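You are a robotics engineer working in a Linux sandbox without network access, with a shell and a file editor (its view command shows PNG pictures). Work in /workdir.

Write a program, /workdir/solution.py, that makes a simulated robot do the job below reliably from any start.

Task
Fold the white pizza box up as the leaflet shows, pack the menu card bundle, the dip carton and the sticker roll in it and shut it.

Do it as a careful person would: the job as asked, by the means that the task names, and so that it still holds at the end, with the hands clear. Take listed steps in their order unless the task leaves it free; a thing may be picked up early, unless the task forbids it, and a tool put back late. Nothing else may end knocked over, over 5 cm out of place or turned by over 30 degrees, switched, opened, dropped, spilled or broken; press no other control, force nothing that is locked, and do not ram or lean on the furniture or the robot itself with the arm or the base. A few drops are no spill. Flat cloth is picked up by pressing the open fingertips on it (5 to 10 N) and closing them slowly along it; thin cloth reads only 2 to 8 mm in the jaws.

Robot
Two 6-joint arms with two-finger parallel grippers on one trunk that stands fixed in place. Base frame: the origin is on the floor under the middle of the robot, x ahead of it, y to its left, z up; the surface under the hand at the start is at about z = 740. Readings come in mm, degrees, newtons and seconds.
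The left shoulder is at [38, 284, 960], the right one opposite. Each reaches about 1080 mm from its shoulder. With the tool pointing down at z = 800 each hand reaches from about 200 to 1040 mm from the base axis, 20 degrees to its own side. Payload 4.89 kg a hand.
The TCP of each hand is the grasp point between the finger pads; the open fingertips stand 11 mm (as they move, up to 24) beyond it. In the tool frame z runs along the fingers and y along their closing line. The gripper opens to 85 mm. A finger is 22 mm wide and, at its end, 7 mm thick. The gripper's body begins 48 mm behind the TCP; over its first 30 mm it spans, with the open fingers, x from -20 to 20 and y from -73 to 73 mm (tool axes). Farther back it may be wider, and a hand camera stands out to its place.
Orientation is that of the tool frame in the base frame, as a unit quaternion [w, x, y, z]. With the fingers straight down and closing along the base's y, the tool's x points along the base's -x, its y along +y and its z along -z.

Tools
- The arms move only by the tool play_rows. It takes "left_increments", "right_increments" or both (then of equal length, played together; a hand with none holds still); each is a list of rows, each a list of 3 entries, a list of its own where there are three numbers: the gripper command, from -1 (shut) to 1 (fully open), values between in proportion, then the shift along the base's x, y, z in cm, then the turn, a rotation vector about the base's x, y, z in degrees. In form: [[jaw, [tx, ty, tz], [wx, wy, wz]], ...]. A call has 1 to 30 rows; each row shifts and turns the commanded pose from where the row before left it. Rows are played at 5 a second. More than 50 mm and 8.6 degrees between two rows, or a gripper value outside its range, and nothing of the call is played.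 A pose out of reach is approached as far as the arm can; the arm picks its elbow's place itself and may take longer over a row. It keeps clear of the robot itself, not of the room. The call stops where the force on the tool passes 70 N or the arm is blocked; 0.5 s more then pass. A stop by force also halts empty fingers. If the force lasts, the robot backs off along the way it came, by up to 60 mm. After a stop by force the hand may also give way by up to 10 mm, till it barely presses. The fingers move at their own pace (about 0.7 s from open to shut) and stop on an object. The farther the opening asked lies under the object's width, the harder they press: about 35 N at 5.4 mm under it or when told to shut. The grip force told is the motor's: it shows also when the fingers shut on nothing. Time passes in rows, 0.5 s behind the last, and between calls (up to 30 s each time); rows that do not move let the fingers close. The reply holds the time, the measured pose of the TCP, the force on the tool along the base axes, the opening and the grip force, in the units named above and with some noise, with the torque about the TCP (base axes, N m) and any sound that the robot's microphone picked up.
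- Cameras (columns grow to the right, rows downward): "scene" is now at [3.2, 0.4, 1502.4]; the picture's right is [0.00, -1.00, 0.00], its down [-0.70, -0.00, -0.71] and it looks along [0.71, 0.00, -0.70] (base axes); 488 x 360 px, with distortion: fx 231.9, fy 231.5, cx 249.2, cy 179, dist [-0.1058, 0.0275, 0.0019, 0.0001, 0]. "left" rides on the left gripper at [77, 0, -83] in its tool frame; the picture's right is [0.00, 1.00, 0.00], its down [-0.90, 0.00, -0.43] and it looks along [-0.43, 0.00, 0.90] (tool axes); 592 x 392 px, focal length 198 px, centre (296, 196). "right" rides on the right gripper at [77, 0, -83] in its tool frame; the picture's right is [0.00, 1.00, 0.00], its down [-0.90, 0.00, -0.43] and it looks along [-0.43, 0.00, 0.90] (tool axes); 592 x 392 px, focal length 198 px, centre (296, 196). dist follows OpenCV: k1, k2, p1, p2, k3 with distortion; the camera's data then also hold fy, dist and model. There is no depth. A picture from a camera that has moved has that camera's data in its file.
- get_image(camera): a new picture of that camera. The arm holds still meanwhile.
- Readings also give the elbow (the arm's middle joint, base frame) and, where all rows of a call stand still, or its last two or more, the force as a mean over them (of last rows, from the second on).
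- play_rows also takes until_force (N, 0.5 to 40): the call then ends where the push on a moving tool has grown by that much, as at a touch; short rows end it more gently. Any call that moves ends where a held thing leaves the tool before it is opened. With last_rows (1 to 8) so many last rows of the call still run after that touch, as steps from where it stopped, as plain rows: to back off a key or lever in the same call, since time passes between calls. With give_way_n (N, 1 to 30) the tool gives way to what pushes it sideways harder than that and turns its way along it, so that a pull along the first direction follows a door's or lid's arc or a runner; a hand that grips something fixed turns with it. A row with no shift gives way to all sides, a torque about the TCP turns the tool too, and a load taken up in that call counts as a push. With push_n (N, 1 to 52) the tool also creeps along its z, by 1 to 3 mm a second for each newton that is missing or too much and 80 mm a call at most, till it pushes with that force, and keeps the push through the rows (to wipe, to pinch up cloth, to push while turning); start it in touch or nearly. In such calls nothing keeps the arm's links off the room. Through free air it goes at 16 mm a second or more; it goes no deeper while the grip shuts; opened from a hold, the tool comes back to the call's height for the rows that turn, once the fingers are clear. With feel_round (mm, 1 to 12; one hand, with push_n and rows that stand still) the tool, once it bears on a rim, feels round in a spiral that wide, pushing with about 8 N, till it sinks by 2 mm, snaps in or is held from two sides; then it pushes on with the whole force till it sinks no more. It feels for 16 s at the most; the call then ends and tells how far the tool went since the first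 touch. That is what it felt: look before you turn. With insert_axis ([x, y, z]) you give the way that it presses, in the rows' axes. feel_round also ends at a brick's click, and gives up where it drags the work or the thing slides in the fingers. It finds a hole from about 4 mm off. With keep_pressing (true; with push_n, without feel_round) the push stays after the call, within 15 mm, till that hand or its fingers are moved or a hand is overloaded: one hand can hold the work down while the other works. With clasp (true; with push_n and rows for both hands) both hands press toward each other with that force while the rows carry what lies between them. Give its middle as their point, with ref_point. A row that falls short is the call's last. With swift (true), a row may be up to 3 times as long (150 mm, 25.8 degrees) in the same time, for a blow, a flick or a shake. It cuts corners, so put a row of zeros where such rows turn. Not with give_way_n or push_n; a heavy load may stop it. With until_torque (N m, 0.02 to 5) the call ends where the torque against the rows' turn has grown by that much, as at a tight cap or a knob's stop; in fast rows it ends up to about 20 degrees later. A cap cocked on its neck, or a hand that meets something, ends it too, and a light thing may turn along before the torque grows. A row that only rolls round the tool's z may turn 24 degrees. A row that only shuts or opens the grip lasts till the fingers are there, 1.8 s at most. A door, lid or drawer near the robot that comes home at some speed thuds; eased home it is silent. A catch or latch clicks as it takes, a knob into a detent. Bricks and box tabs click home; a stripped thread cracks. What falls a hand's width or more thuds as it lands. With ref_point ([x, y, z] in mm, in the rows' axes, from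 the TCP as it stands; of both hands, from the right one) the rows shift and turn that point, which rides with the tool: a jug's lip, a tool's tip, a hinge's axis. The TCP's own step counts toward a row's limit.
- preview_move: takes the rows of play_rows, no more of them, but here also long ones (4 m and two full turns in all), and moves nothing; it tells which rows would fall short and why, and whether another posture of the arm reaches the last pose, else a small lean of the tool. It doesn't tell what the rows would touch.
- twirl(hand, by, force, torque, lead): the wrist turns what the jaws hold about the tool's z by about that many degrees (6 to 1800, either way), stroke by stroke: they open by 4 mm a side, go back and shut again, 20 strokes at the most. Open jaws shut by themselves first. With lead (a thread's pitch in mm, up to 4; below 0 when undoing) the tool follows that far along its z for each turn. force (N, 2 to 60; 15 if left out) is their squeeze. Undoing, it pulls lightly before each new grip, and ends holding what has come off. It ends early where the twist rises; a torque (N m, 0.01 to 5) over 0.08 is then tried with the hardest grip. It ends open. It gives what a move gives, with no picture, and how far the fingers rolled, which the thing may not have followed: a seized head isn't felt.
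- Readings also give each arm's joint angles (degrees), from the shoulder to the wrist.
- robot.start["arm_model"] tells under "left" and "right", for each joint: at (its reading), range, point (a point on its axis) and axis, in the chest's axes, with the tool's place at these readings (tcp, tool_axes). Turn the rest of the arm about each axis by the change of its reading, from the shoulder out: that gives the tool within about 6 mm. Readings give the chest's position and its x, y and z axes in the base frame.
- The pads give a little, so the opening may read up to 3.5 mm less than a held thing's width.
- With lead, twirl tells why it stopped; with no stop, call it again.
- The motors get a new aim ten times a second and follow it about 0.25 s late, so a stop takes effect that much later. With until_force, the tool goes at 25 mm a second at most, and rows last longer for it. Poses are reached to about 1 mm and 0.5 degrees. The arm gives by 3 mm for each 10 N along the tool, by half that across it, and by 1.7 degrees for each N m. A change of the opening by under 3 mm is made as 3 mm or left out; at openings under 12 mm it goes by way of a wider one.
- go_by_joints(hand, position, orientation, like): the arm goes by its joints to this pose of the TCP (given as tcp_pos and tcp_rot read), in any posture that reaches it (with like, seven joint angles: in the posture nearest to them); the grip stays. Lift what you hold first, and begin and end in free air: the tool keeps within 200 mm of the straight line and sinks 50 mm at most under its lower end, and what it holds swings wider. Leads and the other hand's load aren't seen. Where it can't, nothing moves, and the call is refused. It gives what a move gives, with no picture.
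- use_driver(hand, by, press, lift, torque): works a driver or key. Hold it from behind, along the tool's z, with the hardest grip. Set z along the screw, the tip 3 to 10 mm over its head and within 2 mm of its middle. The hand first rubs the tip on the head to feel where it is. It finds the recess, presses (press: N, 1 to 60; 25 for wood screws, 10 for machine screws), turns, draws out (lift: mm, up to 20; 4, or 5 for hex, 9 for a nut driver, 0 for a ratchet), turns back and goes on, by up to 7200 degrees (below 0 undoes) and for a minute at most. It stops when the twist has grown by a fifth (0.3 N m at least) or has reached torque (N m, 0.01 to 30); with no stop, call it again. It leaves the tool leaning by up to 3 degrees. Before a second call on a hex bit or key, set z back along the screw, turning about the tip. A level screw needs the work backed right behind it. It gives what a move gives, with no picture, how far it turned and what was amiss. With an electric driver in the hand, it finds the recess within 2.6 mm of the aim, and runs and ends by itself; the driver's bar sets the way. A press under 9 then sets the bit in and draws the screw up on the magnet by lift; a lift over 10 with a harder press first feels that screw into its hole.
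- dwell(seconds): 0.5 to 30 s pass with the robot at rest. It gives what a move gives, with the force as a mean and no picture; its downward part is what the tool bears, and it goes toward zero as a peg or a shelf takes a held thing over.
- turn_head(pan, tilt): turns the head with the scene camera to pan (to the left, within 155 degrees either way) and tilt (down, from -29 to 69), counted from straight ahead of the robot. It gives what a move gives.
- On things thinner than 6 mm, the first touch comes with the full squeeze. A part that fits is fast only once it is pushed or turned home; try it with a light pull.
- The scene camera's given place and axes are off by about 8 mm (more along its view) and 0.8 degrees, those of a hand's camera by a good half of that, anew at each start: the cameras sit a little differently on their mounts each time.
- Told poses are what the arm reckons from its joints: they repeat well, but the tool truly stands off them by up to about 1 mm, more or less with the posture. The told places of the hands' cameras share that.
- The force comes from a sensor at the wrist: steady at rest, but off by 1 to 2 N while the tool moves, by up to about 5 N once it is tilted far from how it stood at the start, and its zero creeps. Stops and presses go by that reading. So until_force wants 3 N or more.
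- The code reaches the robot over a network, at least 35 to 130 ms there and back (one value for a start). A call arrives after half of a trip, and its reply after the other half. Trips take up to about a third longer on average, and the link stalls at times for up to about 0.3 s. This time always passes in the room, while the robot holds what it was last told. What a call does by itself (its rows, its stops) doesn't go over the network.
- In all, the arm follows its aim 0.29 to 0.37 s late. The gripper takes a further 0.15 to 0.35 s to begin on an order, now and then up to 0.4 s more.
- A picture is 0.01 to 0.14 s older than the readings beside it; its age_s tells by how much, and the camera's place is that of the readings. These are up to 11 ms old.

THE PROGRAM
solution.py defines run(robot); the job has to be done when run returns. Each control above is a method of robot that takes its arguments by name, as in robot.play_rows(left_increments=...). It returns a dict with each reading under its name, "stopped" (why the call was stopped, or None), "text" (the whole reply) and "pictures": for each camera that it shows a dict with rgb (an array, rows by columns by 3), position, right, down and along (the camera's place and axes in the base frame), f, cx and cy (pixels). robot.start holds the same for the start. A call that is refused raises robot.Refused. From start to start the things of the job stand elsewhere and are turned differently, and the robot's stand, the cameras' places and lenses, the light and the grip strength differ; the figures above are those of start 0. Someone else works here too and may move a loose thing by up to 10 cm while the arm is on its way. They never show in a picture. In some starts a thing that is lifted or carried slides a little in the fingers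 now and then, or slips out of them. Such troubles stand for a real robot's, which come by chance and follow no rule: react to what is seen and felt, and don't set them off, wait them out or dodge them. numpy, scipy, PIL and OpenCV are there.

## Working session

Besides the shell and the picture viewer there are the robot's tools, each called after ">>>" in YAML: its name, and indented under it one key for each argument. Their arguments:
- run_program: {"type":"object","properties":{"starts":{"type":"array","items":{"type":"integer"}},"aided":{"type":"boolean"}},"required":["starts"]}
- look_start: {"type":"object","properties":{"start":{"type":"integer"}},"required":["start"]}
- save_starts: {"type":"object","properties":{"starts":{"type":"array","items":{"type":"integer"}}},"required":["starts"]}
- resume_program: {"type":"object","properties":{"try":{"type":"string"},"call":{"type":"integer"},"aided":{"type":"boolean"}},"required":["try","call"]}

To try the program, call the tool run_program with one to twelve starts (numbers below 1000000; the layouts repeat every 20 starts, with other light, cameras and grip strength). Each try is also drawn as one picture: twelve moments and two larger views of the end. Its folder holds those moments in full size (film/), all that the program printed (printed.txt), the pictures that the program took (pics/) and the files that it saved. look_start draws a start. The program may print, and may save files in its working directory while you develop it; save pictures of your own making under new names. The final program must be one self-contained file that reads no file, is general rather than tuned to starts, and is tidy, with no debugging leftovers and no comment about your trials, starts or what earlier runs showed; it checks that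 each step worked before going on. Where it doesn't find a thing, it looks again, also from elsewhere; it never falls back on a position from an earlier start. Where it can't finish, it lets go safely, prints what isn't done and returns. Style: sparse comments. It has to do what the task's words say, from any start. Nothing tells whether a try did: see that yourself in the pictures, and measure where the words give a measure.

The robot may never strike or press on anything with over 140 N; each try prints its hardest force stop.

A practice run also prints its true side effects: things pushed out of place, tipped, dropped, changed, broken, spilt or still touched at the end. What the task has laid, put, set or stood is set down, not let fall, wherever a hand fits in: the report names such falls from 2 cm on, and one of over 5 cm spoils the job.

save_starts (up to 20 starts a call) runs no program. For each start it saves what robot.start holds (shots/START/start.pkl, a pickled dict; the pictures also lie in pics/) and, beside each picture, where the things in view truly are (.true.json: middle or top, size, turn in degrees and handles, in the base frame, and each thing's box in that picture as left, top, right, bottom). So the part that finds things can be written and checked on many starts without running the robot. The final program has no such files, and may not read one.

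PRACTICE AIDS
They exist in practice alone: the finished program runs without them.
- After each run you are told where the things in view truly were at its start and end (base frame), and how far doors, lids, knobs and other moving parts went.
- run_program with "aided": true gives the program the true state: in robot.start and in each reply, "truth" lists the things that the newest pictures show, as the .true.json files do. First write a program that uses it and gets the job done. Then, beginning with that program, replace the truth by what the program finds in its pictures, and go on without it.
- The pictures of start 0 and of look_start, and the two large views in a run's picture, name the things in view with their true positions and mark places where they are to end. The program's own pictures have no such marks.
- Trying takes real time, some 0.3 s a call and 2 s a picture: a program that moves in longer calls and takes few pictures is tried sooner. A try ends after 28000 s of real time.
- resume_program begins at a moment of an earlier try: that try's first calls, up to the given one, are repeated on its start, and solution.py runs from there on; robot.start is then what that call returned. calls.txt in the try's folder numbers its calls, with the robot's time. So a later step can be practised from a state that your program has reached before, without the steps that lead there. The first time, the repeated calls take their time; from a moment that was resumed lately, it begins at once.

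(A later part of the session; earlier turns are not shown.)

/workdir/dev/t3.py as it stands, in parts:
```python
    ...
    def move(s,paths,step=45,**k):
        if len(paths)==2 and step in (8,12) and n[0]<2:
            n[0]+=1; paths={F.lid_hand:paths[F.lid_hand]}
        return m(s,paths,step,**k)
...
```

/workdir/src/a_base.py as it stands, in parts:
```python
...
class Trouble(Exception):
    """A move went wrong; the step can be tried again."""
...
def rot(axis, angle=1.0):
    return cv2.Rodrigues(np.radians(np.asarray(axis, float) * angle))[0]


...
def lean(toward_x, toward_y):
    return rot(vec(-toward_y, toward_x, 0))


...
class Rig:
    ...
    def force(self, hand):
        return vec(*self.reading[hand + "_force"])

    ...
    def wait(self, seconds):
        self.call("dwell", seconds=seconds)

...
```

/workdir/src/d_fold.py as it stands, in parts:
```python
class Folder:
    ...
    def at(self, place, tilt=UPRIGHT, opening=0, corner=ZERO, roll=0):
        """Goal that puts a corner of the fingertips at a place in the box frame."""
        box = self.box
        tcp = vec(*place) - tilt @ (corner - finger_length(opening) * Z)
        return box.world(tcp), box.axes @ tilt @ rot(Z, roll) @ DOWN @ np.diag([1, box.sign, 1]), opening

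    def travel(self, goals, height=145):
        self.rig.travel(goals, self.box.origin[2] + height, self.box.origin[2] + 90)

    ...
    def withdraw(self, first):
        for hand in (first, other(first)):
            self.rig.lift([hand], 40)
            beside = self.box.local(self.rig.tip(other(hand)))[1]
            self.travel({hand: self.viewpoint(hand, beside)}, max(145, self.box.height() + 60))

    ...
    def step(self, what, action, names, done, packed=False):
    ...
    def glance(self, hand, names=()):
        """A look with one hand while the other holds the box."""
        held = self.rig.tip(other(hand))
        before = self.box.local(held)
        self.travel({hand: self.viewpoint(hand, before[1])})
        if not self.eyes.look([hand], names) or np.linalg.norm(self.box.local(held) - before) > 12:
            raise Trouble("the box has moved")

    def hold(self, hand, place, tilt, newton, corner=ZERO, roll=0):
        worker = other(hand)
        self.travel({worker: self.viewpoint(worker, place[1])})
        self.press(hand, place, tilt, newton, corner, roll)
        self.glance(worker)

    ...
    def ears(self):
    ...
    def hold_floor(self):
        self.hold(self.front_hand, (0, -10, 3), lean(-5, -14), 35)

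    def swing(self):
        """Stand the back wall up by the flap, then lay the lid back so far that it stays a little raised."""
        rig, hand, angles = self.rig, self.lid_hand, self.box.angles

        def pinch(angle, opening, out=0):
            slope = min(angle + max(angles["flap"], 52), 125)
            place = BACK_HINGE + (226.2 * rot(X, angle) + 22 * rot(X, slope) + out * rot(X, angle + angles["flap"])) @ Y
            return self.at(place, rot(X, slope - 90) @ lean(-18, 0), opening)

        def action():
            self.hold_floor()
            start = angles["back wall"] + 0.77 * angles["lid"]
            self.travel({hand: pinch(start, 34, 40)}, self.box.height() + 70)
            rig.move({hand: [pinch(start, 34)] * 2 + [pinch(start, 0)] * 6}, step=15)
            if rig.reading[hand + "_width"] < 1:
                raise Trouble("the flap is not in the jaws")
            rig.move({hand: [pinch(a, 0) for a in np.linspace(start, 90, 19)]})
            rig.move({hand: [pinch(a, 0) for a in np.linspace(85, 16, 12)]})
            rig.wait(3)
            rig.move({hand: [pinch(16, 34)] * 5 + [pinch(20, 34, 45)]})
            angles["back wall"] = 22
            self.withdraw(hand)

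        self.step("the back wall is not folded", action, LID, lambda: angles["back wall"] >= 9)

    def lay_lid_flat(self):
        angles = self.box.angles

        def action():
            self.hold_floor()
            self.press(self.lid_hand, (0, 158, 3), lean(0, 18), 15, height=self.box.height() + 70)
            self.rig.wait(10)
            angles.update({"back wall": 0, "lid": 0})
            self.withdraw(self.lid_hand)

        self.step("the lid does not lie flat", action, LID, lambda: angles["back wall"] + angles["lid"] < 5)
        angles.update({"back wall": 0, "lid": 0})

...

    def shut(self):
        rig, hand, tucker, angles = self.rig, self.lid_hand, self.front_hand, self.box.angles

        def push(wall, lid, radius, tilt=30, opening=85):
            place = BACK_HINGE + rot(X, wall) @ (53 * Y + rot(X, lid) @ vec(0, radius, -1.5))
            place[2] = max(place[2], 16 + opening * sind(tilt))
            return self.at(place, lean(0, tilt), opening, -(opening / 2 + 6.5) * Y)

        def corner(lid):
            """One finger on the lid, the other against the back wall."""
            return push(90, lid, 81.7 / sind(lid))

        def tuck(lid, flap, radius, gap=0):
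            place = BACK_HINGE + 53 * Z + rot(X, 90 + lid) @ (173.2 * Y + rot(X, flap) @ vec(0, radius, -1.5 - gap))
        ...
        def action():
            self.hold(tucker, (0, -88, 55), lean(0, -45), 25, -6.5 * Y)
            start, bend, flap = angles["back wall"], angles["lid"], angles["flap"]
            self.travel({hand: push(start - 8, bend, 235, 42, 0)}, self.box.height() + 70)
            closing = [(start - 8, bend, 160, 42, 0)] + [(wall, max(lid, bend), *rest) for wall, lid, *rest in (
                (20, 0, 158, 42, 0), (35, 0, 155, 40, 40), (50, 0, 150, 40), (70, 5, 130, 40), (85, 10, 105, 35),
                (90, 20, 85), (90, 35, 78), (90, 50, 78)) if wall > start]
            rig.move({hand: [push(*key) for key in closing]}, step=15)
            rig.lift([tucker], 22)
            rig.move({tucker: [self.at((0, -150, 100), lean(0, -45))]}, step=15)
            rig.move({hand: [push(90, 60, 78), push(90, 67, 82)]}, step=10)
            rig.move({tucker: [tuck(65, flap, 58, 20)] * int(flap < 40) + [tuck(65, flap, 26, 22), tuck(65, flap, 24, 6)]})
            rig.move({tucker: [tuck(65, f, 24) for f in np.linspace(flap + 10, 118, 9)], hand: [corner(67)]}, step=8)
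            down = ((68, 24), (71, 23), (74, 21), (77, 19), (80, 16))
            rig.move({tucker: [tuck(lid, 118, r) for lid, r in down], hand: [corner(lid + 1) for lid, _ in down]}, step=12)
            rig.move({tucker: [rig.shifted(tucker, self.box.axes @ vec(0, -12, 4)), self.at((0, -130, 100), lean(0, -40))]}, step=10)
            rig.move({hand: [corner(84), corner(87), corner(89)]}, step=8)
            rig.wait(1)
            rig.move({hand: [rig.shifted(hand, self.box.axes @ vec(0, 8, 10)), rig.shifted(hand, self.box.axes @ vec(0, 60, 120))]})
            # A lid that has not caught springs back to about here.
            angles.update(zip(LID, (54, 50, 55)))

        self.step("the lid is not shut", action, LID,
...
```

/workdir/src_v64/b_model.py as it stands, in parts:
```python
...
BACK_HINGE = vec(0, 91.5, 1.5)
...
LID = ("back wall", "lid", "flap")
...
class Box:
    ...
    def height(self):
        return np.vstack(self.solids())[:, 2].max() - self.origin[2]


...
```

```bash
cd /workdir && cat src/e_pack.py; cat dev/t3.py dev/res.py dev/shim.py dev/watch.py dev/sum; ls runs | tail
```

```text
def cells(points):
    index = np.int32(np.round((points[..., :2] - GRID[0, 0, :2]) / CELL))
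    return np.clip(index, 0, np.array(GRID.shape[:2]) - 1)


def area(shapes):
    """Mask on the table's grid of what lies under these convex shapes."""
    mask = np.zeros(GRID.shape[:2], np.uint8)
    for shape in shapes:
        cv2.fillConvexPoly(mask, cv2.convexHull(cells(shape)[:, ::-1].copy()), 1)
    return mask > 0


def distances(mask):
    return CELL * cv2.distanceTransform(np.uint8(~mask), cv2.DIST_L2, 5)


def least(values, points):
    return values[tuple(cells(points).T)].min()


class Packer:
    """Finds the blank and the things, makes room for the folding, and packs."""

    OVERVIEWS = ((600, 300), (790, 430), (520, 170), (600, 540))
    # What the blank and the fingers take up of the table during the folding.
    ZONE = np.array([(side * x, y, 0) for side in (-1, 1) for x, y in (
        (60, -233), (88, -207), (145, -152), (170, 20), (157, 250), (130, 298), (70, 365), (30, 393))], float)

    def __init__(self, rig):
        self.rig, self.eyes, self.things = rig, Eyes(rig), make_things()
        self.box = self.folder = self.edge = self.fixed = self.target = None

    def overview(self, x, y, height=360, middle=0, roll=0, tilt=0):
        self.rig.travel({hand: (vec(x, middle + side * y, TABLE + height), lean(0, side * tilt) @ rot(Z, side * roll) @ DOWN, 0)
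                         for hand, side in zip(HANDS, (1, -1))}, TABLE + height)
        return self.eyes.views(HANDS)

    def survey(self):
        """Find the blank, and by it how the cameras sit on their mounts; then chart the table."""
        eyes = self.eyes
        for place in self.OVERVIEWS:
            views = self.overview(*place)
            if not eyes.find_blank(views):
                continue
            x, y, _ = eyes.box.world(vec(0, 80, 0))
            for height, roll in ((220, 75), (220, -75), (300, 0)):
                views += self.overview(min(x, 740), 170, height, np.clip(y, -150, 150), roll, 10)
            if eyes.polish(views, reaches=(14, 10, 6, 3, 3), calibrate=True) > 0.8:
                break
        else:
            raise Unfinished("the box's blank is not found")
        self.box, self.folder = eyes.box, Folder(self.rig, eyes, self.make_room)
        views += self.overview(*self.OVERVIEWS[1])
        free = cv2.morphologyEx(np.uint8(chart(views, [view.table for view in views]) > 0.5), cv2.MORPH_OPEN, np.ones((3, 3)))
        _, labels, stats, _ = cv2.connectedComponentsWithStats(free)
        tops = np.isin(labels, np.flatnonzero(stats[:, 4] > 600)) & (free > 0)
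        self.edge = np.percentile(GRID[tops.argmax(axis=0), 0, 0][tops.any(axis=0) & (abs(GRID[0, :, 1]) < 500)], 25)
        eyes.table_edge = self.edge
        for thing in self.things:
            if not eyes.find(thing, views):
                self.search(thing)
        loose = distances(area(self.box.solids() + [thing.solid() for thing in self.things])) < 26
        taken = (chart(views, [view.clear for view in views]) > 0.5) & (free == 0) & ~loose & (GRID[..., 0] > self.edge + 20)
        self.fixed = distances(cv2.morphologyEx(np.uint8(taken), cv2.MORPH_OPEN, np.ones((4, 4))) > 0)

    def search(self, thing):
        if not any(self.eyes.find(thing, self.overview(*place)) for place in self.OVERVIEWS):
            raise Unfinished(f"the {thing.name} is not found")

    def needed(self, target):
        """What the blank covers on its way to the target, and the folding there."""
        now, outline = self.box.pose(), np.vstack([outline for _, outline in PANELS.values()])
        way = [Box(*now + k * (target - now)).world(outline * (0.98, 0.98, 1)) for k in (0.25, 0.5, 0.75)]
        return distances(area(way + [Box(*target).world(self.ZONE)]))

    def stretch(self, pose):
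        """How far the front hand has to reach for the far back ear."""
        return np.linalg.norm(Box(*pose).world(vec(132, 131, 0))[:2] - ARM_AXIS[self.folder.front_hand])

    def working_place(self):
        """A pose of the blank, square to the robot and in reach of both hands, with the most room."""
        x0, y0, yaw = self.box.pose()
        nearest, sign = self.edge + 110, self.box.sign
        targets = [vec(x, y, yaw - wrap(yaw, 180)) for y in range(-170, 171, 10)
                   for x in np.unique(np.clip(x0 + np.arange(-55, 60, 15), nearest, max(nearest, 715)))]

        def merit(target):
            gaps = self.needed(target)
            room = min(least(gaps, thing.solid()) for thing in self.things)
            return (3 * min(self.fixed[gaps == 0].min(), 50) + (20 + 0.3 * min(room, 30)) * (room > 12)
                    - 8 * (target[0] < self.edge + 158) - 4 * max(0, self.stretch(target) - 912)
                    - 0.02 * abs(target[1] + 70 * sign) - 0.03 * abs(target[0] - min(self.edge + 165, 690)))

        return max(targets, key=merit)

    def set_aside(self, thing, gaps):
        radius = np.linalg.norm(thing.size[:2]) / 2
        others = distances(area(self.box.solids() + [t.solid() for t in self.things if t is not thing]))
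        room = np.minimum(np.minimum(gaps + 10, others), self.fixed - 20)
        spots = GRID[(room > radius + 35) & (GRID[..., 0] > self.edge + radius + 30) & (GRID[..., 0] < 860) & (abs(GRID[..., 1]) < 600)]
        if not len(spots):
            raise Unfinished(f"the {thing.name} lies in the way")
        self.bring(thing, spots[np.linalg.norm(spots[:, :2] - thing.pose[:2], axis=1).argmin()])

    def drag_spot(self, hand, y, tilt):
        """A place on the blank that the table bears, and a lean with which the hand reaches it."""
        borne = np.clip(1.3 * (self.edge + 50 - self.box.world(y * Y)[0]), 0, 58)
        for x, back in ((borne, 0), (borne - 55, 0), (borne - 55, 12), (borne - 55, 26)):
            spot = vec(x, y, CARD), lean(-back, tilt)
            if overreach(hand, *self.folder.at(spot[0] + 70 * Z, spot[1])[:2]) < -5:
                break
        return spot

    def drag(self, target):
        """Slide the blank under one fingertip of each hand."""
        rig, box, folder = self.rig, self.box, self.folder
        now = box.pose()
        spots = {folder.front_hand: self.drag_spot(folder.front_hand, -35, -12),
                 folder.lid_hand: self.drag_spot(folder.lid_hand, 260, 15)}

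        def goal(hand, share, up):
            box.put(*now + share * (target - now))
            place = folder.at(spots[hand][0] + up * Z, spots[hand][1])
            box.put(*now)
            return place

        press = dict(push_n=10, insert_axis=[0, 0, -1])
        folder.travel({h: goal(h, 0, 12) for h in HANDS})
        rig.move({h: [goal(h, 0, -8)] for h in HANDS}, step=3, until_force=3)
        rig.move({h: [rig.shifted(h)] * 4 for h in HANDS}, **press)
        rig.reckon(HANDS)
        sunk = {h: rig.pose(h)[0][2] - goal(h, 0, 0)[0][2] for h in HANDS}
        if max(map(abs, sunk.values())) > 9:
            raise Trouble("the blank is not under the hands")
        count = int(max(np.hypot(*(target - now)[:2]) / 12, abs(target - now)[2] / 2.5)) + 3
        rig.move({h: [goal(h, share, sunk[h]) for share in np.linspace(0, 1.08, count)[1:]] for h in HANDS}, **press)
        rig.reckon(HANDS)
        rig.lift(HANDS, 35)
        box.put(*target)

    def make_room(self, exactly=False):
        """Keep the box where both hands can fold it, with nothing in their way."""
        box = self.box
        for _ in range(3 * TRIES):
            for thing in self.things:
                self.eyes.find(thing, self.eyes.latest, 130)
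            off = self.target - box.pose()
            placed = max(np.hypot(*off[:2]) / 10, abs(off[2]) / 2.5) < (1 if exactly else 3) or box.angles["back wall"] > 8
            gaps = self.needed(box.pose() if placed else self.target)
            in_the_way = [thing for thing in self.things if least(gaps, thing.solid()) <= (4 if placed else 12)]
            if in_the_way:
                self.set_aside(in_the_way[0], gaps)
            elif placed:
                return
            else:
                exactly = True
                try:
                    self.drag(self.target)
                except Trouble:
                    self.rig.let_go()
                self.folder.inspect()
        raise Unfinished("the box does not lie where it can be folded")

    def arrange(self):
        self.target = self.working_place()
        self.folder.inspect()
        self.make_room(exactly=True)

    def obstacles(self, thing):
        return np.vstack([self.box.folded(*RIM[:2])] + [t.solid() for t in self.things if t is not thing])

    def grasp(self, thing, hand):
        """The best TCP position and rotation to take the thing by its width, and their merit."""
        width, obstacles = thing.size[1], self.obstacles(thing)
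        parts = np.array([(x, side * y, z) for side in (-1, 1) for x in (-10, 10)
                          for y, z in ((width / 2 + 18, 10), (width / 2 + 24, -10), (70, -45))]
                         + [(x, y, -85) for x in (-54, 60, 97) for y in (-20, 20)])
        options = []
        for roll in [thing.pose[2] + k * thing.symmetry for k in range(-36, 37) if abs(thing.pose[2] + k * thing.symmetry) < 112]:
            for tilt in (0, 8, 16, 24):
                R = rot(Z, roll) @ lean(-tilt, 0) @ DOWN
                p = vec(*thing.pose[:2], thing.level + thing.size[2] - 15 + 11 * sind(tilt)) - finger_length(width) * R[:, 2]
                body = p + parts @ R.T
                room = min(np.linalg.norm(body[:, None] - obstacles, axis=2).min(), least(self.fixed, body), 22)
                strain = max(0, overreach(hand, p + 70 * Z, R) + 5)
                options.append((room - 0.03 * abs(roll) - 0.2 * tilt - strain, len(options), p, R, roll))
        return max(options)[2:]

    def take(self, thing, hand):
        """Close in on the thing, look again from just above it and grip it; returns the hand's roll."""
        rig, width = self.rig, thing.size[1]
        for _ in range(TRIES):
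            p, R, _ = self.grasp(thing, hand)
            before = thing.pose
            self.folder.travel({hand: (p + 70 * Z, R, 85)}, self.box.height() + 60)
            if not self.eyes.find(thing, self.eyes.views([hand]), 130):
                raise Trouble(f"the {thing.name} is gone")
            if np.hypot(*(thing.pose - before)[:2]) < 12:
                break
        p, R, roll = self.grasp(thing, hand)
        rig.move({hand: [(p + 70 * Z, R, width + 24), (p + 45 * Z, R, width + 24)]}, step=20)
        if rig.move({hand: [(p, R, width + 24)]}, step=3, until_force=3.5):
            if not thing.fallen:
                raise Trouble("a finger has come down on something")
            rig.lift([hand], 3)
        rig.grip(hand, width - 3)
        if not rig.holding(hand) or rig.reading[hand + "_width"] > width + 7:
            raise Trouble(f"the {thing.name} is not in the jaws")
        thing.level += rig.aim[hand][0][2] - p[2]
        return roll

    def carry(self, thing, hand, spot, turn):
        """Bear the held thing to above the spot, just clear of whatever lies on its way."""
        rig = self.rig
        (p, R, w), start, obstacles = rig.aim[hand], vec(*thing.pose[:2], thing.level), self.obstacles(thing)
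        shares = np.linspace(0, 1, int(max(np.linalg.norm(spot - start) / 20, abs(turn) / 8)) + 2)
        way = start + shares[:, None] * (spot - start)
        for point in way:
            near = np.linalg.norm(obstacles[:, :2] - point[:2], axis=1) < np.linalg.norm(thing.size[:2]) / 2 + 36
            point[2] = obstacles[near, 2].max(initial=point[2]) + 14
        goals = [(point + rot(Z, share * turn) @ (p - start), rot(Z, share * turn) @ R, w) for point, share in zip(way, shares)]
        thing.fallen = True
        rig.move({hand: goals}, step=25, carrying=True)
        thing.pose, thing.level = vec(*spot[:2], thing.pose[2] + turn), spot[2]
        self.set_down(hand, way[-1, 2] - spot[2])
        thing.fallen = False

    def set_down(self, hand, height):
        """Lower what the hand holds by about that much, till it bears, and open."""
        rig = self.rig
        if not rig.move({hand: [rig.shifted(hand, (7 - height) * Z)]}, carrying=True, until_force=4):
            rig.move({hand: [rig.shifted(hand, -22 * Z)]}, step=2, carrying=True, until_force=3)
        if not rig.holding(hand):
            raise Trouble("the thing has slipped out")
        rig.grip(hand, rig.reading[hand + "_width"] + 8)

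    def bring(self, thing, spot, yaw=None):
        """One try at moving the thing; it is looked for afterward, wherever it has got to."""
        rig, eyes, folder = self.rig, self.eyes, self.folder
        hand = min(HANDS, key=lambda h: np.linalg.norm(thing.pose[:2] - ARM_AXIS[h]))
        idle, side = other(hand), 1 if hand == folder.lid_hand else -1
        beside = side * min(side * self.box.local(vec(*place[:2], 0))[1] for place in (thing.pose, spot))
        try:
            folder.travel({idle: folder.viewpoint(idle, beside - 110 * side)}, self.box.height() + 70)
            roll = self.take(thing, hand)
            self.carry(thing, hand, spot, 0 if yaw is None else wrap(yaw, 180) - roll)
        except Trouble:
            rig.reckon([hand])
            if rig.holding(hand):
                self.set_down(hand, max(rig.tip(hand)[2] - TABLE - 15, 7))
            rig.grip(hand, max(rig.aim[hand][2], thing.size[1] + 16))
        rig.lift([hand], 75)
        folder.inspect(LID[:2] * int(thing.fallen))
        if not (eyes.find(thing, eyes.latest, 130) or eyes.find(thing, eyes.latest)):
            self.search(thing)

    def packed(self, thing):
        """Inside, and clear of where the wings and the flap come down."""
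        x, y, _ = self.box.local(thing.solid()).T
        return abs(x).max() < 71 and y.min() > -68 and y.max() < 86

    def pack(self):
        for tries_left in range(3 * TRIES, -1, -1):
            seen = [thing for thing in self.things if self.eyes.find(thing, self.eyes.latest, 130)]
            fallen = [thing for thing in self.things if thing.fallen and tries_left]
            todo = fallen + [thing for thing in self.things if thing not in seen or not self.packed(thing)]
            if not todo:
                return
            self.bring(todo[0], self.box.world(todo[0].slot), self.box.yaw)
        raise Unfinished("not all three things are in the box")


def run(robot):
    rig = Rig(robot)
    packer = Packer(rig)
    try:
        packer.survey()
        packer.arrange()
        folder = packer.folder
        for step in (folder.sides, folder.ears, folder.front, folder.back_wall, folder.wings_and_flap, packer.pack, folder.shut):
            step()
        print("The box is folded, packed and shut.")
    except (Unfinished, Trouble, robot.Refused) as reason:
        print(f"Not done: {reason}.")
        with suppress(Trouble, robot.Refused):
            rig.let_go()
def body(rig,F,box):
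    box.angles.update(dict.fromkeys([*CHAIN, "near front ear", "far front ear"], 90))
    trace(["back wall","lid","flap","near wing"],box)
    m=Rig.move; n=[0]
    def move(s,paths,step=45,**k):
        if len(paths)==2 and step in (8,12) and n[0]<2:
            n[0]+=1; paths={F.lid_hand:paths[F.lid_hand]}
        return m(s,paths,step,**k)
    Rig.move=move
    F.shut()
#!/usr/bin/env python
"""dev/res.py TRY TIME 'body' : builds a solution.py that resumes at the look before TIME; prints the call number"""
import sys,subprocess,re; sys.path.insert(0,'/workdir/dev')
from load import load
d,t,body=sys.argv[1],float(sys.argv[2]),sys.argv[3]
S=load('/workdir/runs/'+d)
M={s['hand']:s['mount'].round(2).tolist() for s in S}
last=[s for s in S if s['t']<=t+1][-1]
T={n:x for n,x in last['truth'].items()}
edge=(re.search(r'edge ([\d.]+)',open('/workdir/runs/'+d+'/log.txt').read()) or [0,400])[1]
open('/workdir/dev/_res.py','w').write(f'''
_mv=Rig.move
def run(robot):
    rig=Rig(robot); P=Packer(rig); eyes=P.eyes
    for h,m in {M}.items(): eyes.mounts[h][:]=m
    TRUE.update({T})
    for h in HANDS: rig.call('get_image',camera=h)
    for h in HANDS: rig.aim[h]=(*rig.pose(h),0)
    box=eyes.box=P.box=Box(*true_pose()); box.angles.update(true_angles(box.sign))
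    for t in P.things: t.pose=vec(*TRUE[t.name]['centre'][:2],TRUE[t.name]['yaw']); t.level=box.support(t.pose)
    P.edge={edge}; P.fixed=distances(GRID[...,0]>1200); F=P.folder=Folder(rig,eyes,P.make_room); P.target=box.pose()
    eyes.look(HANDS); sign=box.sign
    try:
        {body}
    except Unfinished: pass
''')
subprocess.run(['dev/build',*sys.argv[4:],'dev/_res.py'],cwd='/workdir')
L=open('/workdir/runs/'+d+'/calls.txt').read().split('\n')
print([l[:70] for l in L if 'get_image' in l and abs(float(l.split()[1])-last['t'])<1][-2:])
import pickle, builtins
np.set_printoptions(precision=1,suppress=True,linewidth=200)
def log(*a):
    with open('log.txt','a') as f: builtins.print(*a,file=f)
TRUE={}; SEEN=[]
def note(r):
    if r.get('truth'):
        SEEN[:]=[t['name'].replace('white pizza box ','') for t in r['truth']]
        for n,t in zip(SEEN,r['truth']): TRUE[n]=t
_call=Rig.call
def call(s,control,**k):
    r=_call(s,control,**k); note(r)
    if control!='get_image':
        extra=[l for l in r['text'].split('\n') if l and not l.startswith(('left_','right_','t:','chest','head','left joints','right joints','stopped','pictures','stops so far'))]
        if extra: log('  >>',r.get('t'),[e[:150] for e in extra])
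        if r.get('stopped') and ('until_force' not in k or 'held' in r['stopped'] or 'limit' in r['stopped']): log('STOP',r['t'],r['stopped'][:110],r['left_force'],r['right_force'])
    return r
Rig.call=call
def true_pose():
    T=TRUE; c=vec(*T['white pizza box']['centre'][:2]); a=np.radians(T['white pizza box']['yaw'])
    M={'left side':(-86.5,0),'right side':(86.5,0),'front wall':(0,-91.5),'back wall':(0,91.5)}
    if 'back wall' in SEEN and abs(T['back wall']['now'])<1: M.update({'lid':(0,144.5)})
    P=[(M[n],T[n]['pivot'][:2]) for n in M if n in SEEN]+[((0,0),c)]
    m,p=np.array([q[0] for q in P],float),np.array([q[1] for q in P],float)
    dm,dp=m-m.mean(0),p-p.mean(0)
    if len(P)>2: a=np.arctan2((dm[:,0]*dp[:,1]-dm[:,1]*dp[:,0]).sum(),(dm*dp).sum())
    R=np.array([[np.cos(a),-np.sin(a)],[np.sin(a),np.cos(a)]])
    return vec(*(p.mean(0)-R@m.mean(0)),np.degrees(a))
def true_angles(sign,only=None):
    out={}
    for n,t in TRUE.items():
        if 'now' in t and (only is None or n in only):
            a,b=('near','far')[::sign]
            out[n.replace('left',a).replace('right',b).replace('lid wing','wing').replace('lid flap','flap')]=t['now']
    return out
def brief(A): return ' '.join((''.join(w[0] for w in n.split()) if ' ' in n else n)+'=%.0f'%a for n,a in A.items())
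def show(rig,tag,names=(),hands=HANDS,sign=1):
    A=true_angles(sign)
    log(tag,'t',rig.reading['t'],*[f"| {h[0]} e{rig.pose(h)[0]-rig.aim[h][0]} F{vec(*rig.reading[h+'_force'])} w{rig.reading[h+'_width']}" for h in hands],'|',brief({n:A[n] for n in names if n in A}))
SHOTS=[]
def record(rig,hand,tag):
    r=rig.call('get_image',camera=hand); p=dict(r['pictures'][hand])
    p['png']=cv2.imencode('.png',p.pop('rgb'))[1]
    SHOTS.append(dict(tag=tag,hand=hand,pic=p,poses={h:(*rig.pose(h),rig.reading[h+'_width']) for h in HANDS},truth=pickle.loads(pickle.dumps(TRUE)),seen=list(SEEN),t=rig.reading['t'],pose=true_pose()))
    with open('shots.pkl','ab') as f: pickle.dump(SHOTS[-1],f)
def trace(names,box):
    _move=Rig.move
    def move(s,paths,*a,**k):
        r=_move(s,paths,*a,**k); A=true_angles(box.sign); tp=true_pose()
        log('t%.0f'%s.reading['t'],*['%s %s F%s w%.0f'%(h[0],box.local(s.tip(h)).round().astype(int),(s.force(h)@box.axes).round().astype(int),s.reading[h+'_width']) for h in paths],brief({n:A[n] for n in names if n in A}),'box',box.local(vec(*tp[:2],0))[:2].round().astype(int),'%.0f'%wrap(tp[2]-box.yaw)); return r
    Rig.move=move
Trouble.__init__=lambda s,*a: (log('TROUBLE',*a),Exception.__init__(s,*a))[1]
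# logs what the program sees against the truth (when aided), and records the pictures
import time
_View=View.__init__
def _vinit(s,rig,hand,mount):
    got={}
    class R:
        pose=rig.pose
        def call(_,c,**k): got['r']=rig.call(c,**k); return got['r']
    _View(s,R(),hand,mount); p=dict(got['r']['pictures'][hand]); p['png']=cv2.imencode('.png',p.pop('rgb'))[1]
    try: pose=true_pose()
    except Exception: pose=None
    SHOTS.append(dict(tag='',hand=hand,pic=p,poses={h:(*rig.pose(h),rig.reading[h+'_width']) for h in HANDS},truth=pickle.loads(pickle.dumps(TRUE)),seen=list(SEEN),t=rig.reading['t'],pose=pose,mount=mount.copy()))
    with open('shots.pkl','ab') as f: pickle.dump(SHOTS[-1],f)
View.__init__=_vinit
def short(n): return ''.join(w[0] for w in n.split()) if ' ' in n else n
_fit=Eyes.fit
def fit(s,*a):
    q=_fit(s,*a); s.qs.append(q); return q
Eyes.fit=fit
_look=Eyes.look
def look(s,hands,names=()):
    s.qs=[]; r=_look(s,hands,names); s.quality=max(s.qs)
    if len(s.qs)>1: log('RESTARTS',np.round(s.qs,2).tolist())
    pass; T=true_angles(s.box.sign); d=''
    if SHOTS[-1]['pose'] is not None: d=s.box.pose()-SHOTS[-1]['pose']; d[2]=wrap(d[2])
    if len(hands)>1 or s.quality<0.8 or (len(d) and abs(d).max()>1.5):
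        log('look#%d t%d q%.2f'%(len(SHOTS)-len(hands),s.rig.reading['t'],s.quality),s.box.pose().round(),d,*['%s%.0f'%(short(n),s.box.angles[n])+('(%.0f)'%T[n] if n in T else '') for n in names])
    return r
Eyes.look=look
_find=Eyes.find
def find(s,th,views,within=None):
    was=th.pose; r=_find(s,th,views,within); d=''
    if r and th.name in SEEN:
        t=TRUE[th.name]; d=th.pose-[*t['centre'][:2],t['yaw']]; d[2]=wrap(d[2],th.symmetry)*(th.symmetry>20)
    moved=r and (was is None or np.hypot(*(th.pose-was)[:2])>8)
    if moved and was is not None: log('MOVED',th.name.split()[0],was.round(),th.pose.round(),'level %.0f'%(th.level-740),d)
    if moved or len(views)==1 or not r or (len(d) and abs(d).max()>4): log(' find#%d'%(len(SHOTS)-1),th.name.split()[0],len(views),'%.2f'%(2*r),(s.box.local(vec(*th.pose[:2],0))[:2].round() if s.box.support(th.pose)>741 else th.pose.round()) if r else None,d)
    return r
Eyes.find=find
_wp=Packer.working_place
def wp(s):
    r=_wp(s); g=s.needed(r); log('blank',s.box.pose(),'edge',s.edge,'target',r,'room',[int(least(g,t.solid())) for t in s.things],int(s.fixed[g==0].min()),*s.eyes.mounts.values()); return r
Packer.working_place=wp
_grip=Rig.grip
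def grip(s,h,w):
    _grip(s,h,w)
    if w>40: log('  grip',h,w,s.reading[h+'_width'],s.reading[h+'_finger_force'],'z%.1f'%(s.tip(h)[2]-740),s.force(h))
Rig.grip=grip
Unfinished.__init__=lambda s,*a: (log('UNFINISHED',*a),Exception.__init__(s,*a))[1]
#!/bin/bash
# dev/sum n: short digest of the newest n runs
for d in $(ls -d /workdir/runs/* | tail -${1:-1}); do echo "== $(basename $d) $(tail -1 $d/printed.txt | cut -c1-100)"
python - $d <<'P'
import sys,re
L=[re.sub(' +',' ',l.rstrip()) for l in open(sys.argv[1]+'/log.txt')]
out=[]
for l in L:
    if l.startswith('look'):
        m=re.match(r'look#(\d+) t(\d+) q([\d.]+) \[(.*?)\] ?(\[.*?\])?(.*)',l); q=float(m[3]); rest=m[6].strip()
        err=max([abs(float(x)) for x in (m[5] or '[0]')[1:-1].split()])
        if q<0.8 or err>2: out.append(f'!#{m[1]} t{m[2]} q{q} {m[5]} {rest}')
        elif rest: out.append(f't{m[2]} '+re.sub(r'(wt|iw)-?\d+(\(-?\d+\))? ','',rest))
    elif l.startswith(' find'):
        w=l.split()
        if float(w[3])<1.3 and (w[2]!="2" or float(w[3])>0): out.append(l[:40])
    elif l.startswith('blank'): out.append(re.sub(r'(room \[.*?\] \d+).*',r'\1',l))
    elif l.startswith(' grip') or 'held thing left' in l and l.startswith('STOP'): pass
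    elif 'click' in l: out.append('click'*l.count('click'))
    else: out.append('\n   '+l[:150]+'\n  ')
print('  ',' | '.join(out))
P
done
063_start16
064_start23
064_start25
064_start29
064_start34
064_start36
064_start38
065_start36
066_start36
067_start36
```

```bash
cd /workdir && cp -r src src_v67 && python - <<'P'
import re
s=open('src/d_fold.py').read()
a=s.index('    def swing(self):'); b=s.index('    def lay_lid_flat(self):')
s=s[:a]+'''    def lead_lid(self, top):
        """By the flap, take the back wall to that angle; then lay it back so far that it stays a little raised."""
        rig, hand, angles = self.rig, self.lid_hand, self.box.angles
        start, flap = (angles["back wall"], angles["lid"]), angles["flap"]

        def pinch(wall, lid, opening=0, out=0):
            slope = min(wall + lid + max(flap, 52), 125)
            links = ((53, wall), (173.2, wall + lid), (22, slope), (out, wall + lid + flap))
            place = BACK_HINGE + sum(length * rot(X, angle) @ Y for length, angle in links)
            return self.at(place, rot(X, slope - 90) @ lean(-18, 0), opening)

        wide = 34 + np.clip(sum(start) + flap - 125, 0, 50)
        self.travel({hand: pinch(*start, wide, 40)}, self.box.height() + 70)
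        rig.move({hand: [pinch(*start, wide)] * 2 + [pinch(*start)] * 6}, step=15)
        if rig.reading[hand + "_width"] < 1:
            raise Trouble("the flap is not in the jaws")
        rig.move({hand: [pinch(*key) for key in np.linspace(start, (top, 0), 19)]})
        rig.move({hand: [pinch(wall, 0) for wall in np.linspace(top - 5, 16, 12)]})
        rig.wait(3)
        rig.move({hand: [pinch(16, 0, 34)] * 5 + [pinch(20, 0, 34, 45)]})
        angles.update({"back wall": 22, "lid": 0})

    def swing(self):
        def action():
            self.hold_floor()
            self.lead_lid(90)
            self.withdraw(self.lid_hand)

        self.step("the back wall is not folded", action, LID, lambda: self.box.angles["back wall"] >= 9)

'''+s[b:]
s=s.replace('''            self.hold(tucker, (0, -88, 55), lean(0, -45), 25, -6.5 * Y)
            start, bend, flap''','''            self.hold(tucker, (0, -88, 55), lean(0, -45), 25, -6.5 * Y)
            if angles["lid"] > 20 and angles["back wall"] < 80:
                # With the lid bent forward the wings would catch on the back ears.
                self.lead_lid(max(angles["back wall"], 30))
                self.glance(hand, LID)
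            start, bend, flap''')
s=s.replace('''            rig.move({hand: [push(*key) for key in closing]}, step=15)
''','''            rig.move({hand: [push(*key) for key in closing]}, step=15)
            if np.linalg.norm(rig.force(hand)) > 25:
                rig.move({hand: [push(*key) for key in closing[::-1]]}, step=15)
                angles.update(sprung)
                raise Trouble("the lid has jammed")
''')
s=s.replace('''            # A lid that has not caught springs back to about here.
            angles.update(zip(LID, (54, 50, 55)))
''','''            angles.update(sprung)
''')
s=s.replace('''        rig, hand, tucker, angles = self.rig, self.lid_hand, self.front_hand, self.box.angles

        def push(''','''        rig, hand, tucker, angles = self.rig, self.lid_hand, self.front_hand, self.box.angles
        # A lid that has not caught springs back to about here.
        sprung = dict(zip(LID, (54, 50, 55)))

        def push(''')
open('src/d_fold.py','w').write(s)
P
dev/res.py 064_start36 688 'body(rig,F,box)' dev/t3.py
```

```text
1387 solution.py
['357 688.5 s get_image', '358 688.5 s get_image']
```

>>> resume_program:
  try: "064_start36"
  call: 358
  aided: true

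```text
start 36: the program ran to its end; ended at 922 s after 120 calls; force stops 0; side effects: none; picture: runs/068_start36/film.png
truly, at the start (base frame, mm): white pizza box middle [656.0, 1.0, 741.0], turned 2.0 degrees; menu card bundle middle [650.0, 486.0, 749.0], turned 155.0 degrees; white pizza box inside top [656.0, 3.0, 743.0], turned 2.0 degrees; dip carton middle [657.0, -266.0, 752.0], turned 23.0 degrees; sticker roll middle [626.0, -421.0, 751.0], turned 28.0 degrees; white pizza box lid middle [647.0, 232.0, 741.0], turned to 0.0 degrees (shut 90.0, open 0.0); white pizza box right lid wing middle [750.0, 240.0, 741.0], turned to 0.0 degrees (shut 90.0, open 0.0); white pizza box back wall middle [652.0, 120.0, 741.0], turned to -0.0 degrees (shut 90.0, open 0.0); white pizza box right back ear middle [765.0, 123.0, 741.0], turned to 0.0 degrees (shut 90.0, open 0.0); white pizza box lid flap middle [643.0, 341.0, 741.0], turned to 0.0 degrees (shut 90.0, open 0.0); white pizza box left lid wing middle [545.0, 232.0, 741.0], turned to 0.0 degrees (shut 90.0, open 0.0); white pizza box left back ear middle [539.0, 115.0, 741.0], turned to 0.0 degrees (shut 90.0, open 0.0); white pizza box right side middle [769.0, 6.0, 741.0], turned to 0.0 degrees (shut 90.0, open 0.0); white pizza box inner wall middle [663.0, -176.0, 741.0], turned to -0.0 degrees (shut 90.0, open 0.0); leaflet middle [1006.0, 95.0, 873.0], turned -87.0 degrees; white pizza box left side middle [543.0, -3.0, 741.0], turned to 0.0 degrees (shut 90.0, open 0.0)
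truly, at the end (base frame, mm): white pizza box middle [618.0, -95.0, 741.0], turned 0.0 degrees; menu card bundle middle [620.0, -78.0, 752.0], turned 178.0 degrees; white pizza box inside top [618.0, -94.0, 743.0], turned 0.0 degrees; dip carton middle [582.0, -129.0, 755.0], turned -1.0 degrees; sticker roll middle [657.0, -132.0, 754.0], turned 24.0 degrees; white pizza box lid flap middle [618.0, 1.0, 942.0], turned to 55.5 degrees (shut 90.0, open 0.0); white pizza box right lid wing middle [696.0, 12.0, 847.0], turned to 100.9 degrees (shut 90.0, open 0.0); white pizza box lid middle [618.0, 33.0, 846.0], turned to 77.1 degrees (shut 90.0, open 0.0); white pizza box left lid wing middle [540.0, 13.0, 847.0], turned to 101.3 degrees (shut 90.0, open 0.0); white pizza box wall top middle [618.0, -184.0, 794.0], turned to 91.4 degrees (shut 90.0, open 0.0); white pizza box right side middle [705.0, -95.0, 768.0], turned to 89.4 degrees (shut 90.0, open 0.0); white pizza box right back ear middle [687.0, -30.0, 768.0], turned to 140.8 degrees (shut 90.0, open 0.0); white pizza box inner wall middle [618.0, -180.0, 768.0], turned to 87.9 degrees (shut 90.0, open 0.0); white pizza box front wall middle [618.0, -187.0, 768.0], turned to 89.5 degrees (shut 90.0, open 0.0); white pizza box left side middle [532.0, -95.0, 768.0], turned to 89.5 degrees (shut 90.0, open 0.0); white pizza box left back ear middle [560.0, -14.0, 768.0], turned to 103.1 degrees (shut 90.0, open 0.0)
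truly, parts that move: white pizza box lid turns from 90 (shut) to 0 (open) degrees: 0 at the start, -2.7 to 127.3 on the way, 77.1 at the end; white pizza box right lid wing turns from 90 (shut) to 0 (open) degrees: 0 at the start, 0 to 135.4 on the way, 100.9 at the end; white pizza box back wall turns from 90 (shut) to 0 (open) degrees: -0 at the start, -0 to 90.5 on the way, 23 at the end; white pizza box right back ear turns from 90 (shut) to 0 (open) degrees: 0 at the start, 0 to 172 on the way, 140.8 at the end; white pizza box lid flap turns from 90 (shut) to 0 (open) degrees: 0 at the start, 0 to 88.6 on the way, 55.5 at the end; white pizza box left lid wing turns from 90 (shut) to 0 (open) degrees: 0 at the start, 0 to 116.6 on the way, 101.3 at the end; white pizza box left back ear turns from 90 (shut) to 0 (open) degrees: 0 at the start, 0 to 172 on the way, 103.1 at the end; white pizza box right side turns from 90 (shut) to 0 (open) degrees: 0 at the start, 0 to 89.6 on the way, 89.4 at the end
```

```bash
cd /workdir && cut -c1-170 runs/068_start36/log.txt | head -70; cat runs/068_start36/printed.txt | tail -3
```

```text
look#0 t688 q0.97 [616.  26.   1.] [-0.5  0.7  0.1]
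t690 l [ 35 241 190] F[ 1 -1  0] w0 bw=18 lid=-3 flap=56 nw=101 box [ 0 -1] -0
t692 r [ -1 -83  79] F[ 0  1 -1] w0 bw=18 lid=-3 flap=56 nw=101 box [ 0 -1] -0
t694 r [  0 -84  59] F[0 0 0] w0 bw=18 lid=-3 flap=56 nw=101 box [ 0 -1] -0
t696 r [  0 -84  57] F[ 0  5 24] w0 bw=18 lid=-3 flap=56 nw=101 box [ 0 -1] -0
t697 l [ 35 241 190] F[2 0 0] w0 bw=18 lid=-3 flap=56 nw=101 box [ 0 -1] -0
t699 l [ -1 382  72] F[2 1 0] w0 bw=18 lid=-3 flap=56 nw=101 box [ 0 -1] -0
t701 l [  0 382  37] F[ 2  1 -1] w0 bw=18 lid=-3 flap=56 nw=101 box [ 0 -1] -0
t709 l [ 0 76 82] F[2 1 1] w85 bw=90 lid=47 flap=58 nw=101 box [ 0 -1] -0
t710 r [ -2 -85  68] F[ 0  1 -1] w0 bw=90 lid=47 flap=58 nw=101 box [ 0 -2] -0
t711 r [   0 -150  100] F[-1  1 -2] w0 bw=90 lid=47 flap=58 nw=101 box [ 0 -2] -0
t713 l [-1 59 64] F[3 1 1] w85 bw=90 lid=64 flap=58 nw=101 box [-1 -7] 0
t714 r [  0 -95 114] F[0 0 0] w0 bw=90 lid=64 flap=62 nw=101 box [-1 -7] 0
t715 l [-1 53 66] F[2 2 0] w85 bw=90 lid=64 flap=62 nw=101 box [-1 -8] 0
t717 l [ 0 53 45] F[1 1 1] w85 bw=90 lid=80 flap=58 nw=101 box [-1 -8] 0
t718 r [   0 -131  100] F[ 0  0 -1] w0 bw=90 lid=80 flap=58 nw=101 box [-1 -8] 0
t720 l [ 0 52 36] F[0 1 6] w85 bw=90 lid=86 flap=40 nw=101 box [-1 -8] 0
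t723 l [ -1 113 153] F[ 1  1 -1] w85 bw=56 lid=53 flap=47 nw=101 box [-1 -8] 0
t725 l [ 34 240 274] F[ 1 -1  0] w0 r [ 35 -30 250] F[ 0  1 -1] w0 bw=56 lid=50 flap=47 nw=101 box [-1 -8] 0
look#3 t725 q0.97 [616.  17.   1.] [-0.1 -0.4 -0.2] bw51(56) lid50(50) flap45(47)
t728 l [ 35 240 284] F[ 1 -1  0] w0 bw=56 lid=50 flap=47 nw=101 box [0 0] 0
t730 r [  0 -83  80] F[ 0  1 -1] w0 bw=56 lid=50 flap=47 nw=101 box [0 0] 0
t732 r [  0 -83  58] F[0 1 0] w0 bw=56 lid=50 flap=47 nw=101 box [0 0] 0
t734 r [  0 -84  56] F[-1  2 24] w0 bw=51 lid=50 flap=47 nw=101 box [0 0] 0
t735 l [ 34 240 284] F[ 1 -1  0] w0 bw=51 lid=50 flap=47 nw=101 box [0 0] 0
t738 l [ -1  48 254] F[-1  0  1] w54 bw=51 lid=50 flap=47 nw=101 box [0 1] 0
t740 l [ -1  81 231] F[1 0 3] w3 bw=51 lid=60 flap=25 nw=101 box [0 1] 0
t745 l [ -1 230 199] F[1 1 0] w3 bw=51 lid=30 flap=47 nw=101 box [0 1] 0
t748 l [ -1 320  85] F[1 8 2] w4 bw=51 lid=18 flap=53 nw=101 box [0 1] 0
t756 l [  0 330 140] F[ 1  2 -1] w34 bw=51 lid=23 flap=53 nw=101 box [0 1] 0
t758 l [ 35 240 190] F[1 0 0] w0 bw=51 lid=23 flap=53 nw=101 box [0 1] 0
t761 l [ -1 381  72] F[2 1 0] w0 bw=51 lid=23 flap=53 nw=101 box [0 1] 0
t762 l [  0 381  44] F[ 3  1 -1] w0 bw=51 lid=23 flap=53 nw=101 box [0 0] 0
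t770 l [ 0 77 81] F[3 1 2] w85 bw=62 lid=84 flap=53 nw=116 box [0 0] 0
t771 r [ -1 -84  67] F[ 0  1 -2] w0 bw=62 lid=84 flap=53 nw=116 box [0 0] 0
t772 r [   0 -151  100] F[ 0  1 -2] w0 bw=62 lid=84 flap=53 nw=116 box [0 0] 0
t774 l [ 0 61 64] F[1 4 5] w86 bw=47 lid=104 flap=53 nw=116 box [  0 -24] 0
t775 r [  0 -96 113] F[ 0  1 -1] w0 bw=47 lid=104 flap=53 nw=116 box [  0 -24] 0
t778 r [  0 -72  95] F[ 0 -1 -1] w0 l [ 0 55 66] F[1 3 2] w86 bw=45 lid=104 flap=89 nw=114 box [  0 -30] 0
t779 r [  0 -82  61] F[-1  0  0] w0 l [ 1 55 47] F[2 4 8] w86 bw=24 lid=127 flap=84 nw=112 box [  0 -42] -0
t782 r [   0 -131  100] F[ 0  1 -2] w0 bw=25 lid=127 flap=56 nw=112 box [  0 -42] -0
t783 l [ 1 56 45] F[-3  7 26] w87 bw=24 lid=127 flap=56 nw=113 box [  0 -42] -0
t787 l [  0 112 154] F[ 2  1 -1] w85 bw=22 lid=79 flap=56 nw=101 box [  0 -42] -0
t790 l [ 35 240 274] F[ 1 -1  0] w0 r [ 35 -31 250] F[ 0  1 -1] w0 bw=22 lid=78 flap=56 nw=101 box [  0 -42] -0
RESTARTS [0.67, 0.97]
look#7 t789 q0.97 [616. -25.   0.] [ 0.  -0.1 -0.3] bw20(22) lid78(78) flap52(56)
t794 l [ 35 241 258] F[ 1 -1  0] w0 bw=22 lid=78 flap=56 nw=101 box [0 0] 0
t796 r [  0 -84  80] F[-1  1 -1] w0 bw=22 lid=78 flap=56 nw=101 box [0 0] 0
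t799 r [  0 -84  58] F[0 1 0] w0 bw=22 lid=78 flap=56 nw=101 box [0 0] 0
t800 r [  0 -84  56] F[ 1  3 24] w0 bw=22 lid=78 flap=56 nw=101 box [0 0] 0
t801 l [ 35 240 258] F[1 0 0] w0 bw=22 lid=78 flap=56 nw=101 box [0 0] 0
t804 l [ -1  68 229] F[-1  0  1] w60 bw=22 lid=78 flap=56 nw=101 box [-1  0] 0
t807 l [ -1 103 209] F[-1  0  1] w3 bw=22 lid=88 flap=29 nw=101 box [-1  0] 0
t811 l [ -1 291 137] F[1 2 0] w3 bw=22 lid=36 flap=46 nw=101 box [-1  0] 0
t814 l [  0 320  86] F[1 8 1] w4 bw=22 lid=17 flap=57 nw=101 box [-1  0] -0
t822 l [  0 326 142] F[ 0  1 -1] w34 bw=22 lid=22 flap=54 nw=101 box [-1  0] -0
t824 l [ 36 241 190] F[ 1 -1  0] w0 bw=22 lid=22 flap=54 nw=101 box [-1  0] -0
t826 l [  0 382  71] F[2 1 0] w0 bw=22 lid=22 flap=54 nw=101 box [0 0] -0
t828 l [  0 382  38] F[ 2  1 -1] w0 bw=22 lid=22 flap=54 nw=101 box [0 0] -0
t836 l [ 0 76 80] F[2 0 1] w85 bw=48 lid=97 flap=54 nw=108 box [0 0] -0
t837 r [ -2 -85  68] F[ 0  1 -2] w0 bw=48 lid=98 flap=54 nw=108 box [0 0] -0
t839 r [   0 -150  101] F[ 0  1 -2] w0 bw=48 lid=98 flap=54 nw=108 box [0 0] -0
t840 l [ 1 60 63] F[2 2 3] w86 bw=35 lid=116 flap=54 nw=108 box [ -1 -20] -0
t842 r [  0 -95 112] F[ 0  1 -2] w0 bw=34 lid=116 flap=54 nw=108 box [ -1 -21] -0
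t845 r [  0 -71  96] F[-1  0 -2] w0 l [ 0 54 65] F[2 2 0] w85 bw=36 lid=114 flap=68 nw=108 box [ -1 -26] -0
t847 r [  0 -81  62] F[-1  0 -1] w0 l [ 1 55 49] F[-2  7 14] w86 bw=27 lid=126 flap=75 nw=108 box [  0 -34] -0
t849 r [   0 -130  101] F[ 0  1 -2] w0 bw=28 lid=126 flap=56 nw=108 box [  0 -34] -0
t850 l [ 1 56 44] F[-2 10 26] w84 bw=32 lid=126 flap=56 nw=109 box [  0 -35] -0
t853 l [  0 113 153] F[ 2  0 -1] w85 bw=23 lid=80 flap=56 nw=101 box [  0 -36] -0
t856 l [ 35 241 273] F[ 1 -1  0] w0 r [ 35 -29 251] F[0 1 0] w0 bw=23 lid=77 flap=56 nw=101 box [  0 -36] -0
```

View /workdir/runs/068_start36/film.png

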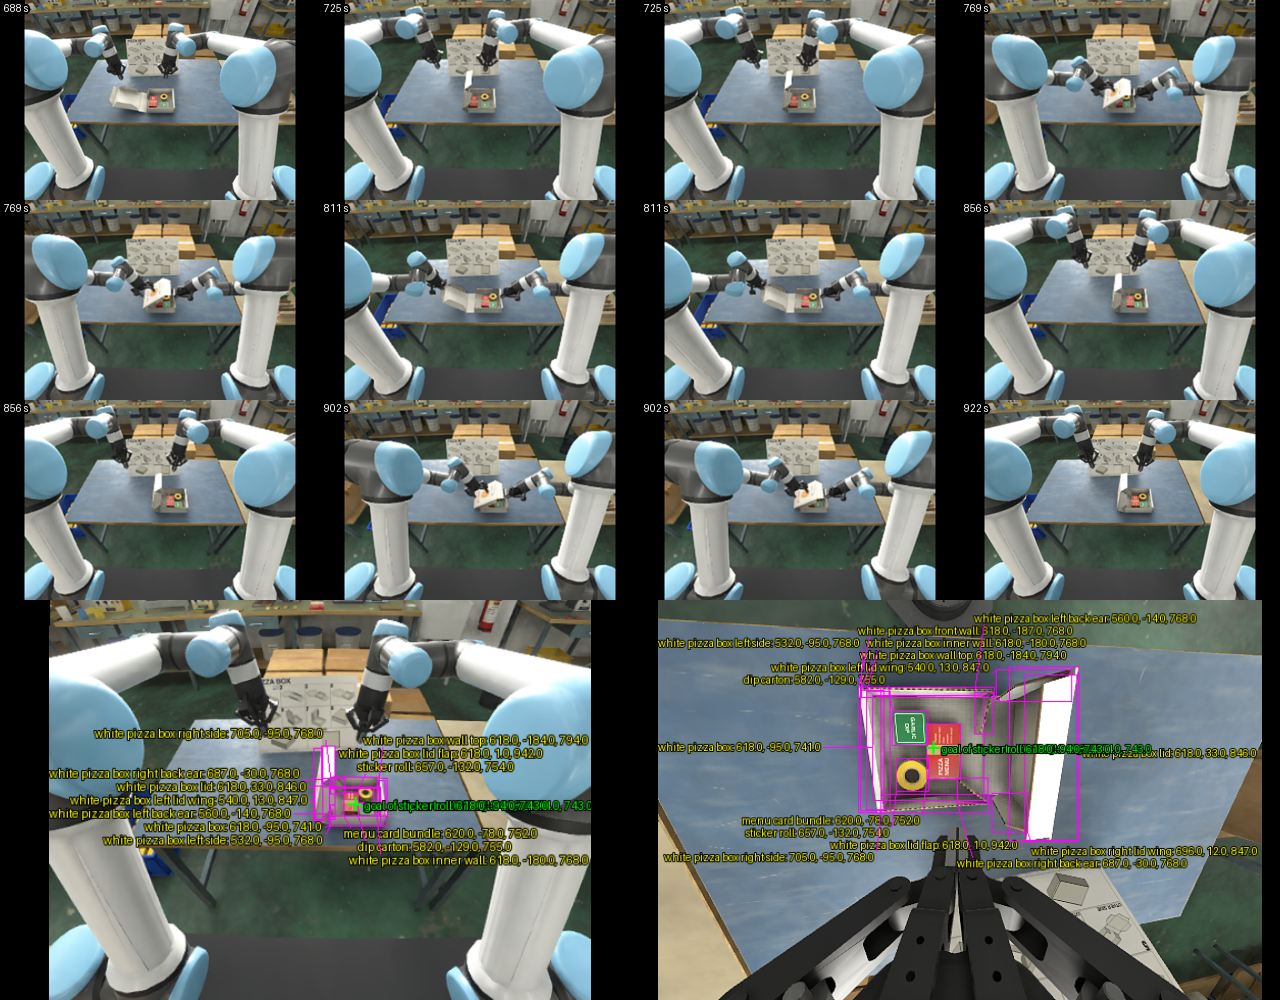

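```bash
cd /workdir && python - <<'P'
s=open('src/d_fold.py').read()
s=s.replace('''    def lead_lid(self, top):
        """By the flap, take the back wall to that angle; then lay it back so far that it stays a little raised."""''','''    def lead_lid(self, end, seconds):
        """Pull the lid straight by the flap, stand the back wall up and lay it back to that angle."""''')
s=s.replace("np.linspace(start, (top, 0), 19)","np.linspace(start, (90, 0), 19)")
s=s.replace('''np.linspace(top - 5, 16, 12)]})
        rig.wait(3)
        rig.move({hand: [pinch(16, 0, 34)] * 5 + [pinch(20, 0, 34, 45)]})
        angles.update({"back wall": 22, "lid": 0})
''','''np.linspace(85, end, 12)]})
        rig.wait(seconds)
        rig.move({hand: [pinch(end, 0, 34)] * 5 + [pinch(end + 4, 0, 34, 45)]})
        angles.update({"back wall": end + 6, "lid": 0})
        self.withdraw(hand)
''')
s=s.replace('''            self.lead_lid(90)
            self.withdraw(self.lid_hand)
''','''            self.lead_lid(16, 3)
''')
s=s.replace('''            self.hold(tucker, (0, -88, 55), lean(0, -45), 25, -6.5 * Y)
            if angles["lid"] > 20 and angles["back wall"] < 80:
                # With the lid bent forward the wings would catch on the back ears.
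                self.lead_lid(max(angles["back wall"], 30))
                self.glance(hand, LID)
''','''            if angles["lid"] > 25 and angles["back wall"] < 80:
                self.straighten_lid()
            self.hold(tucker, (0, -88, 55), lean(0, -45), 25, -6.5 * Y)
''')
s=s.replace('''    def shut(self):
''','''    def straighten_lid(self):
        """With the lid bent forward, the wings would catch on the back ears."""
        def action():
            self.hold(self.front_hand, (0, 40, 21), lean(0, -40), 35, -6.5 * Y)
            self.lead_lid(55, 6)

        self.step("the lid does not shut", action, LID, lambda: self.box.angles["lid"] < 25, packed=True)

    def shut(self):
''')
open('src/d_fold.py','w').write(s)
P
dev/res.py 064_start36 688 'body(rig,F,box)' dev/t3.py
```

```text
1393 solution.py
['357 688.5 s get_image', '358 688.5 s get_image']
```

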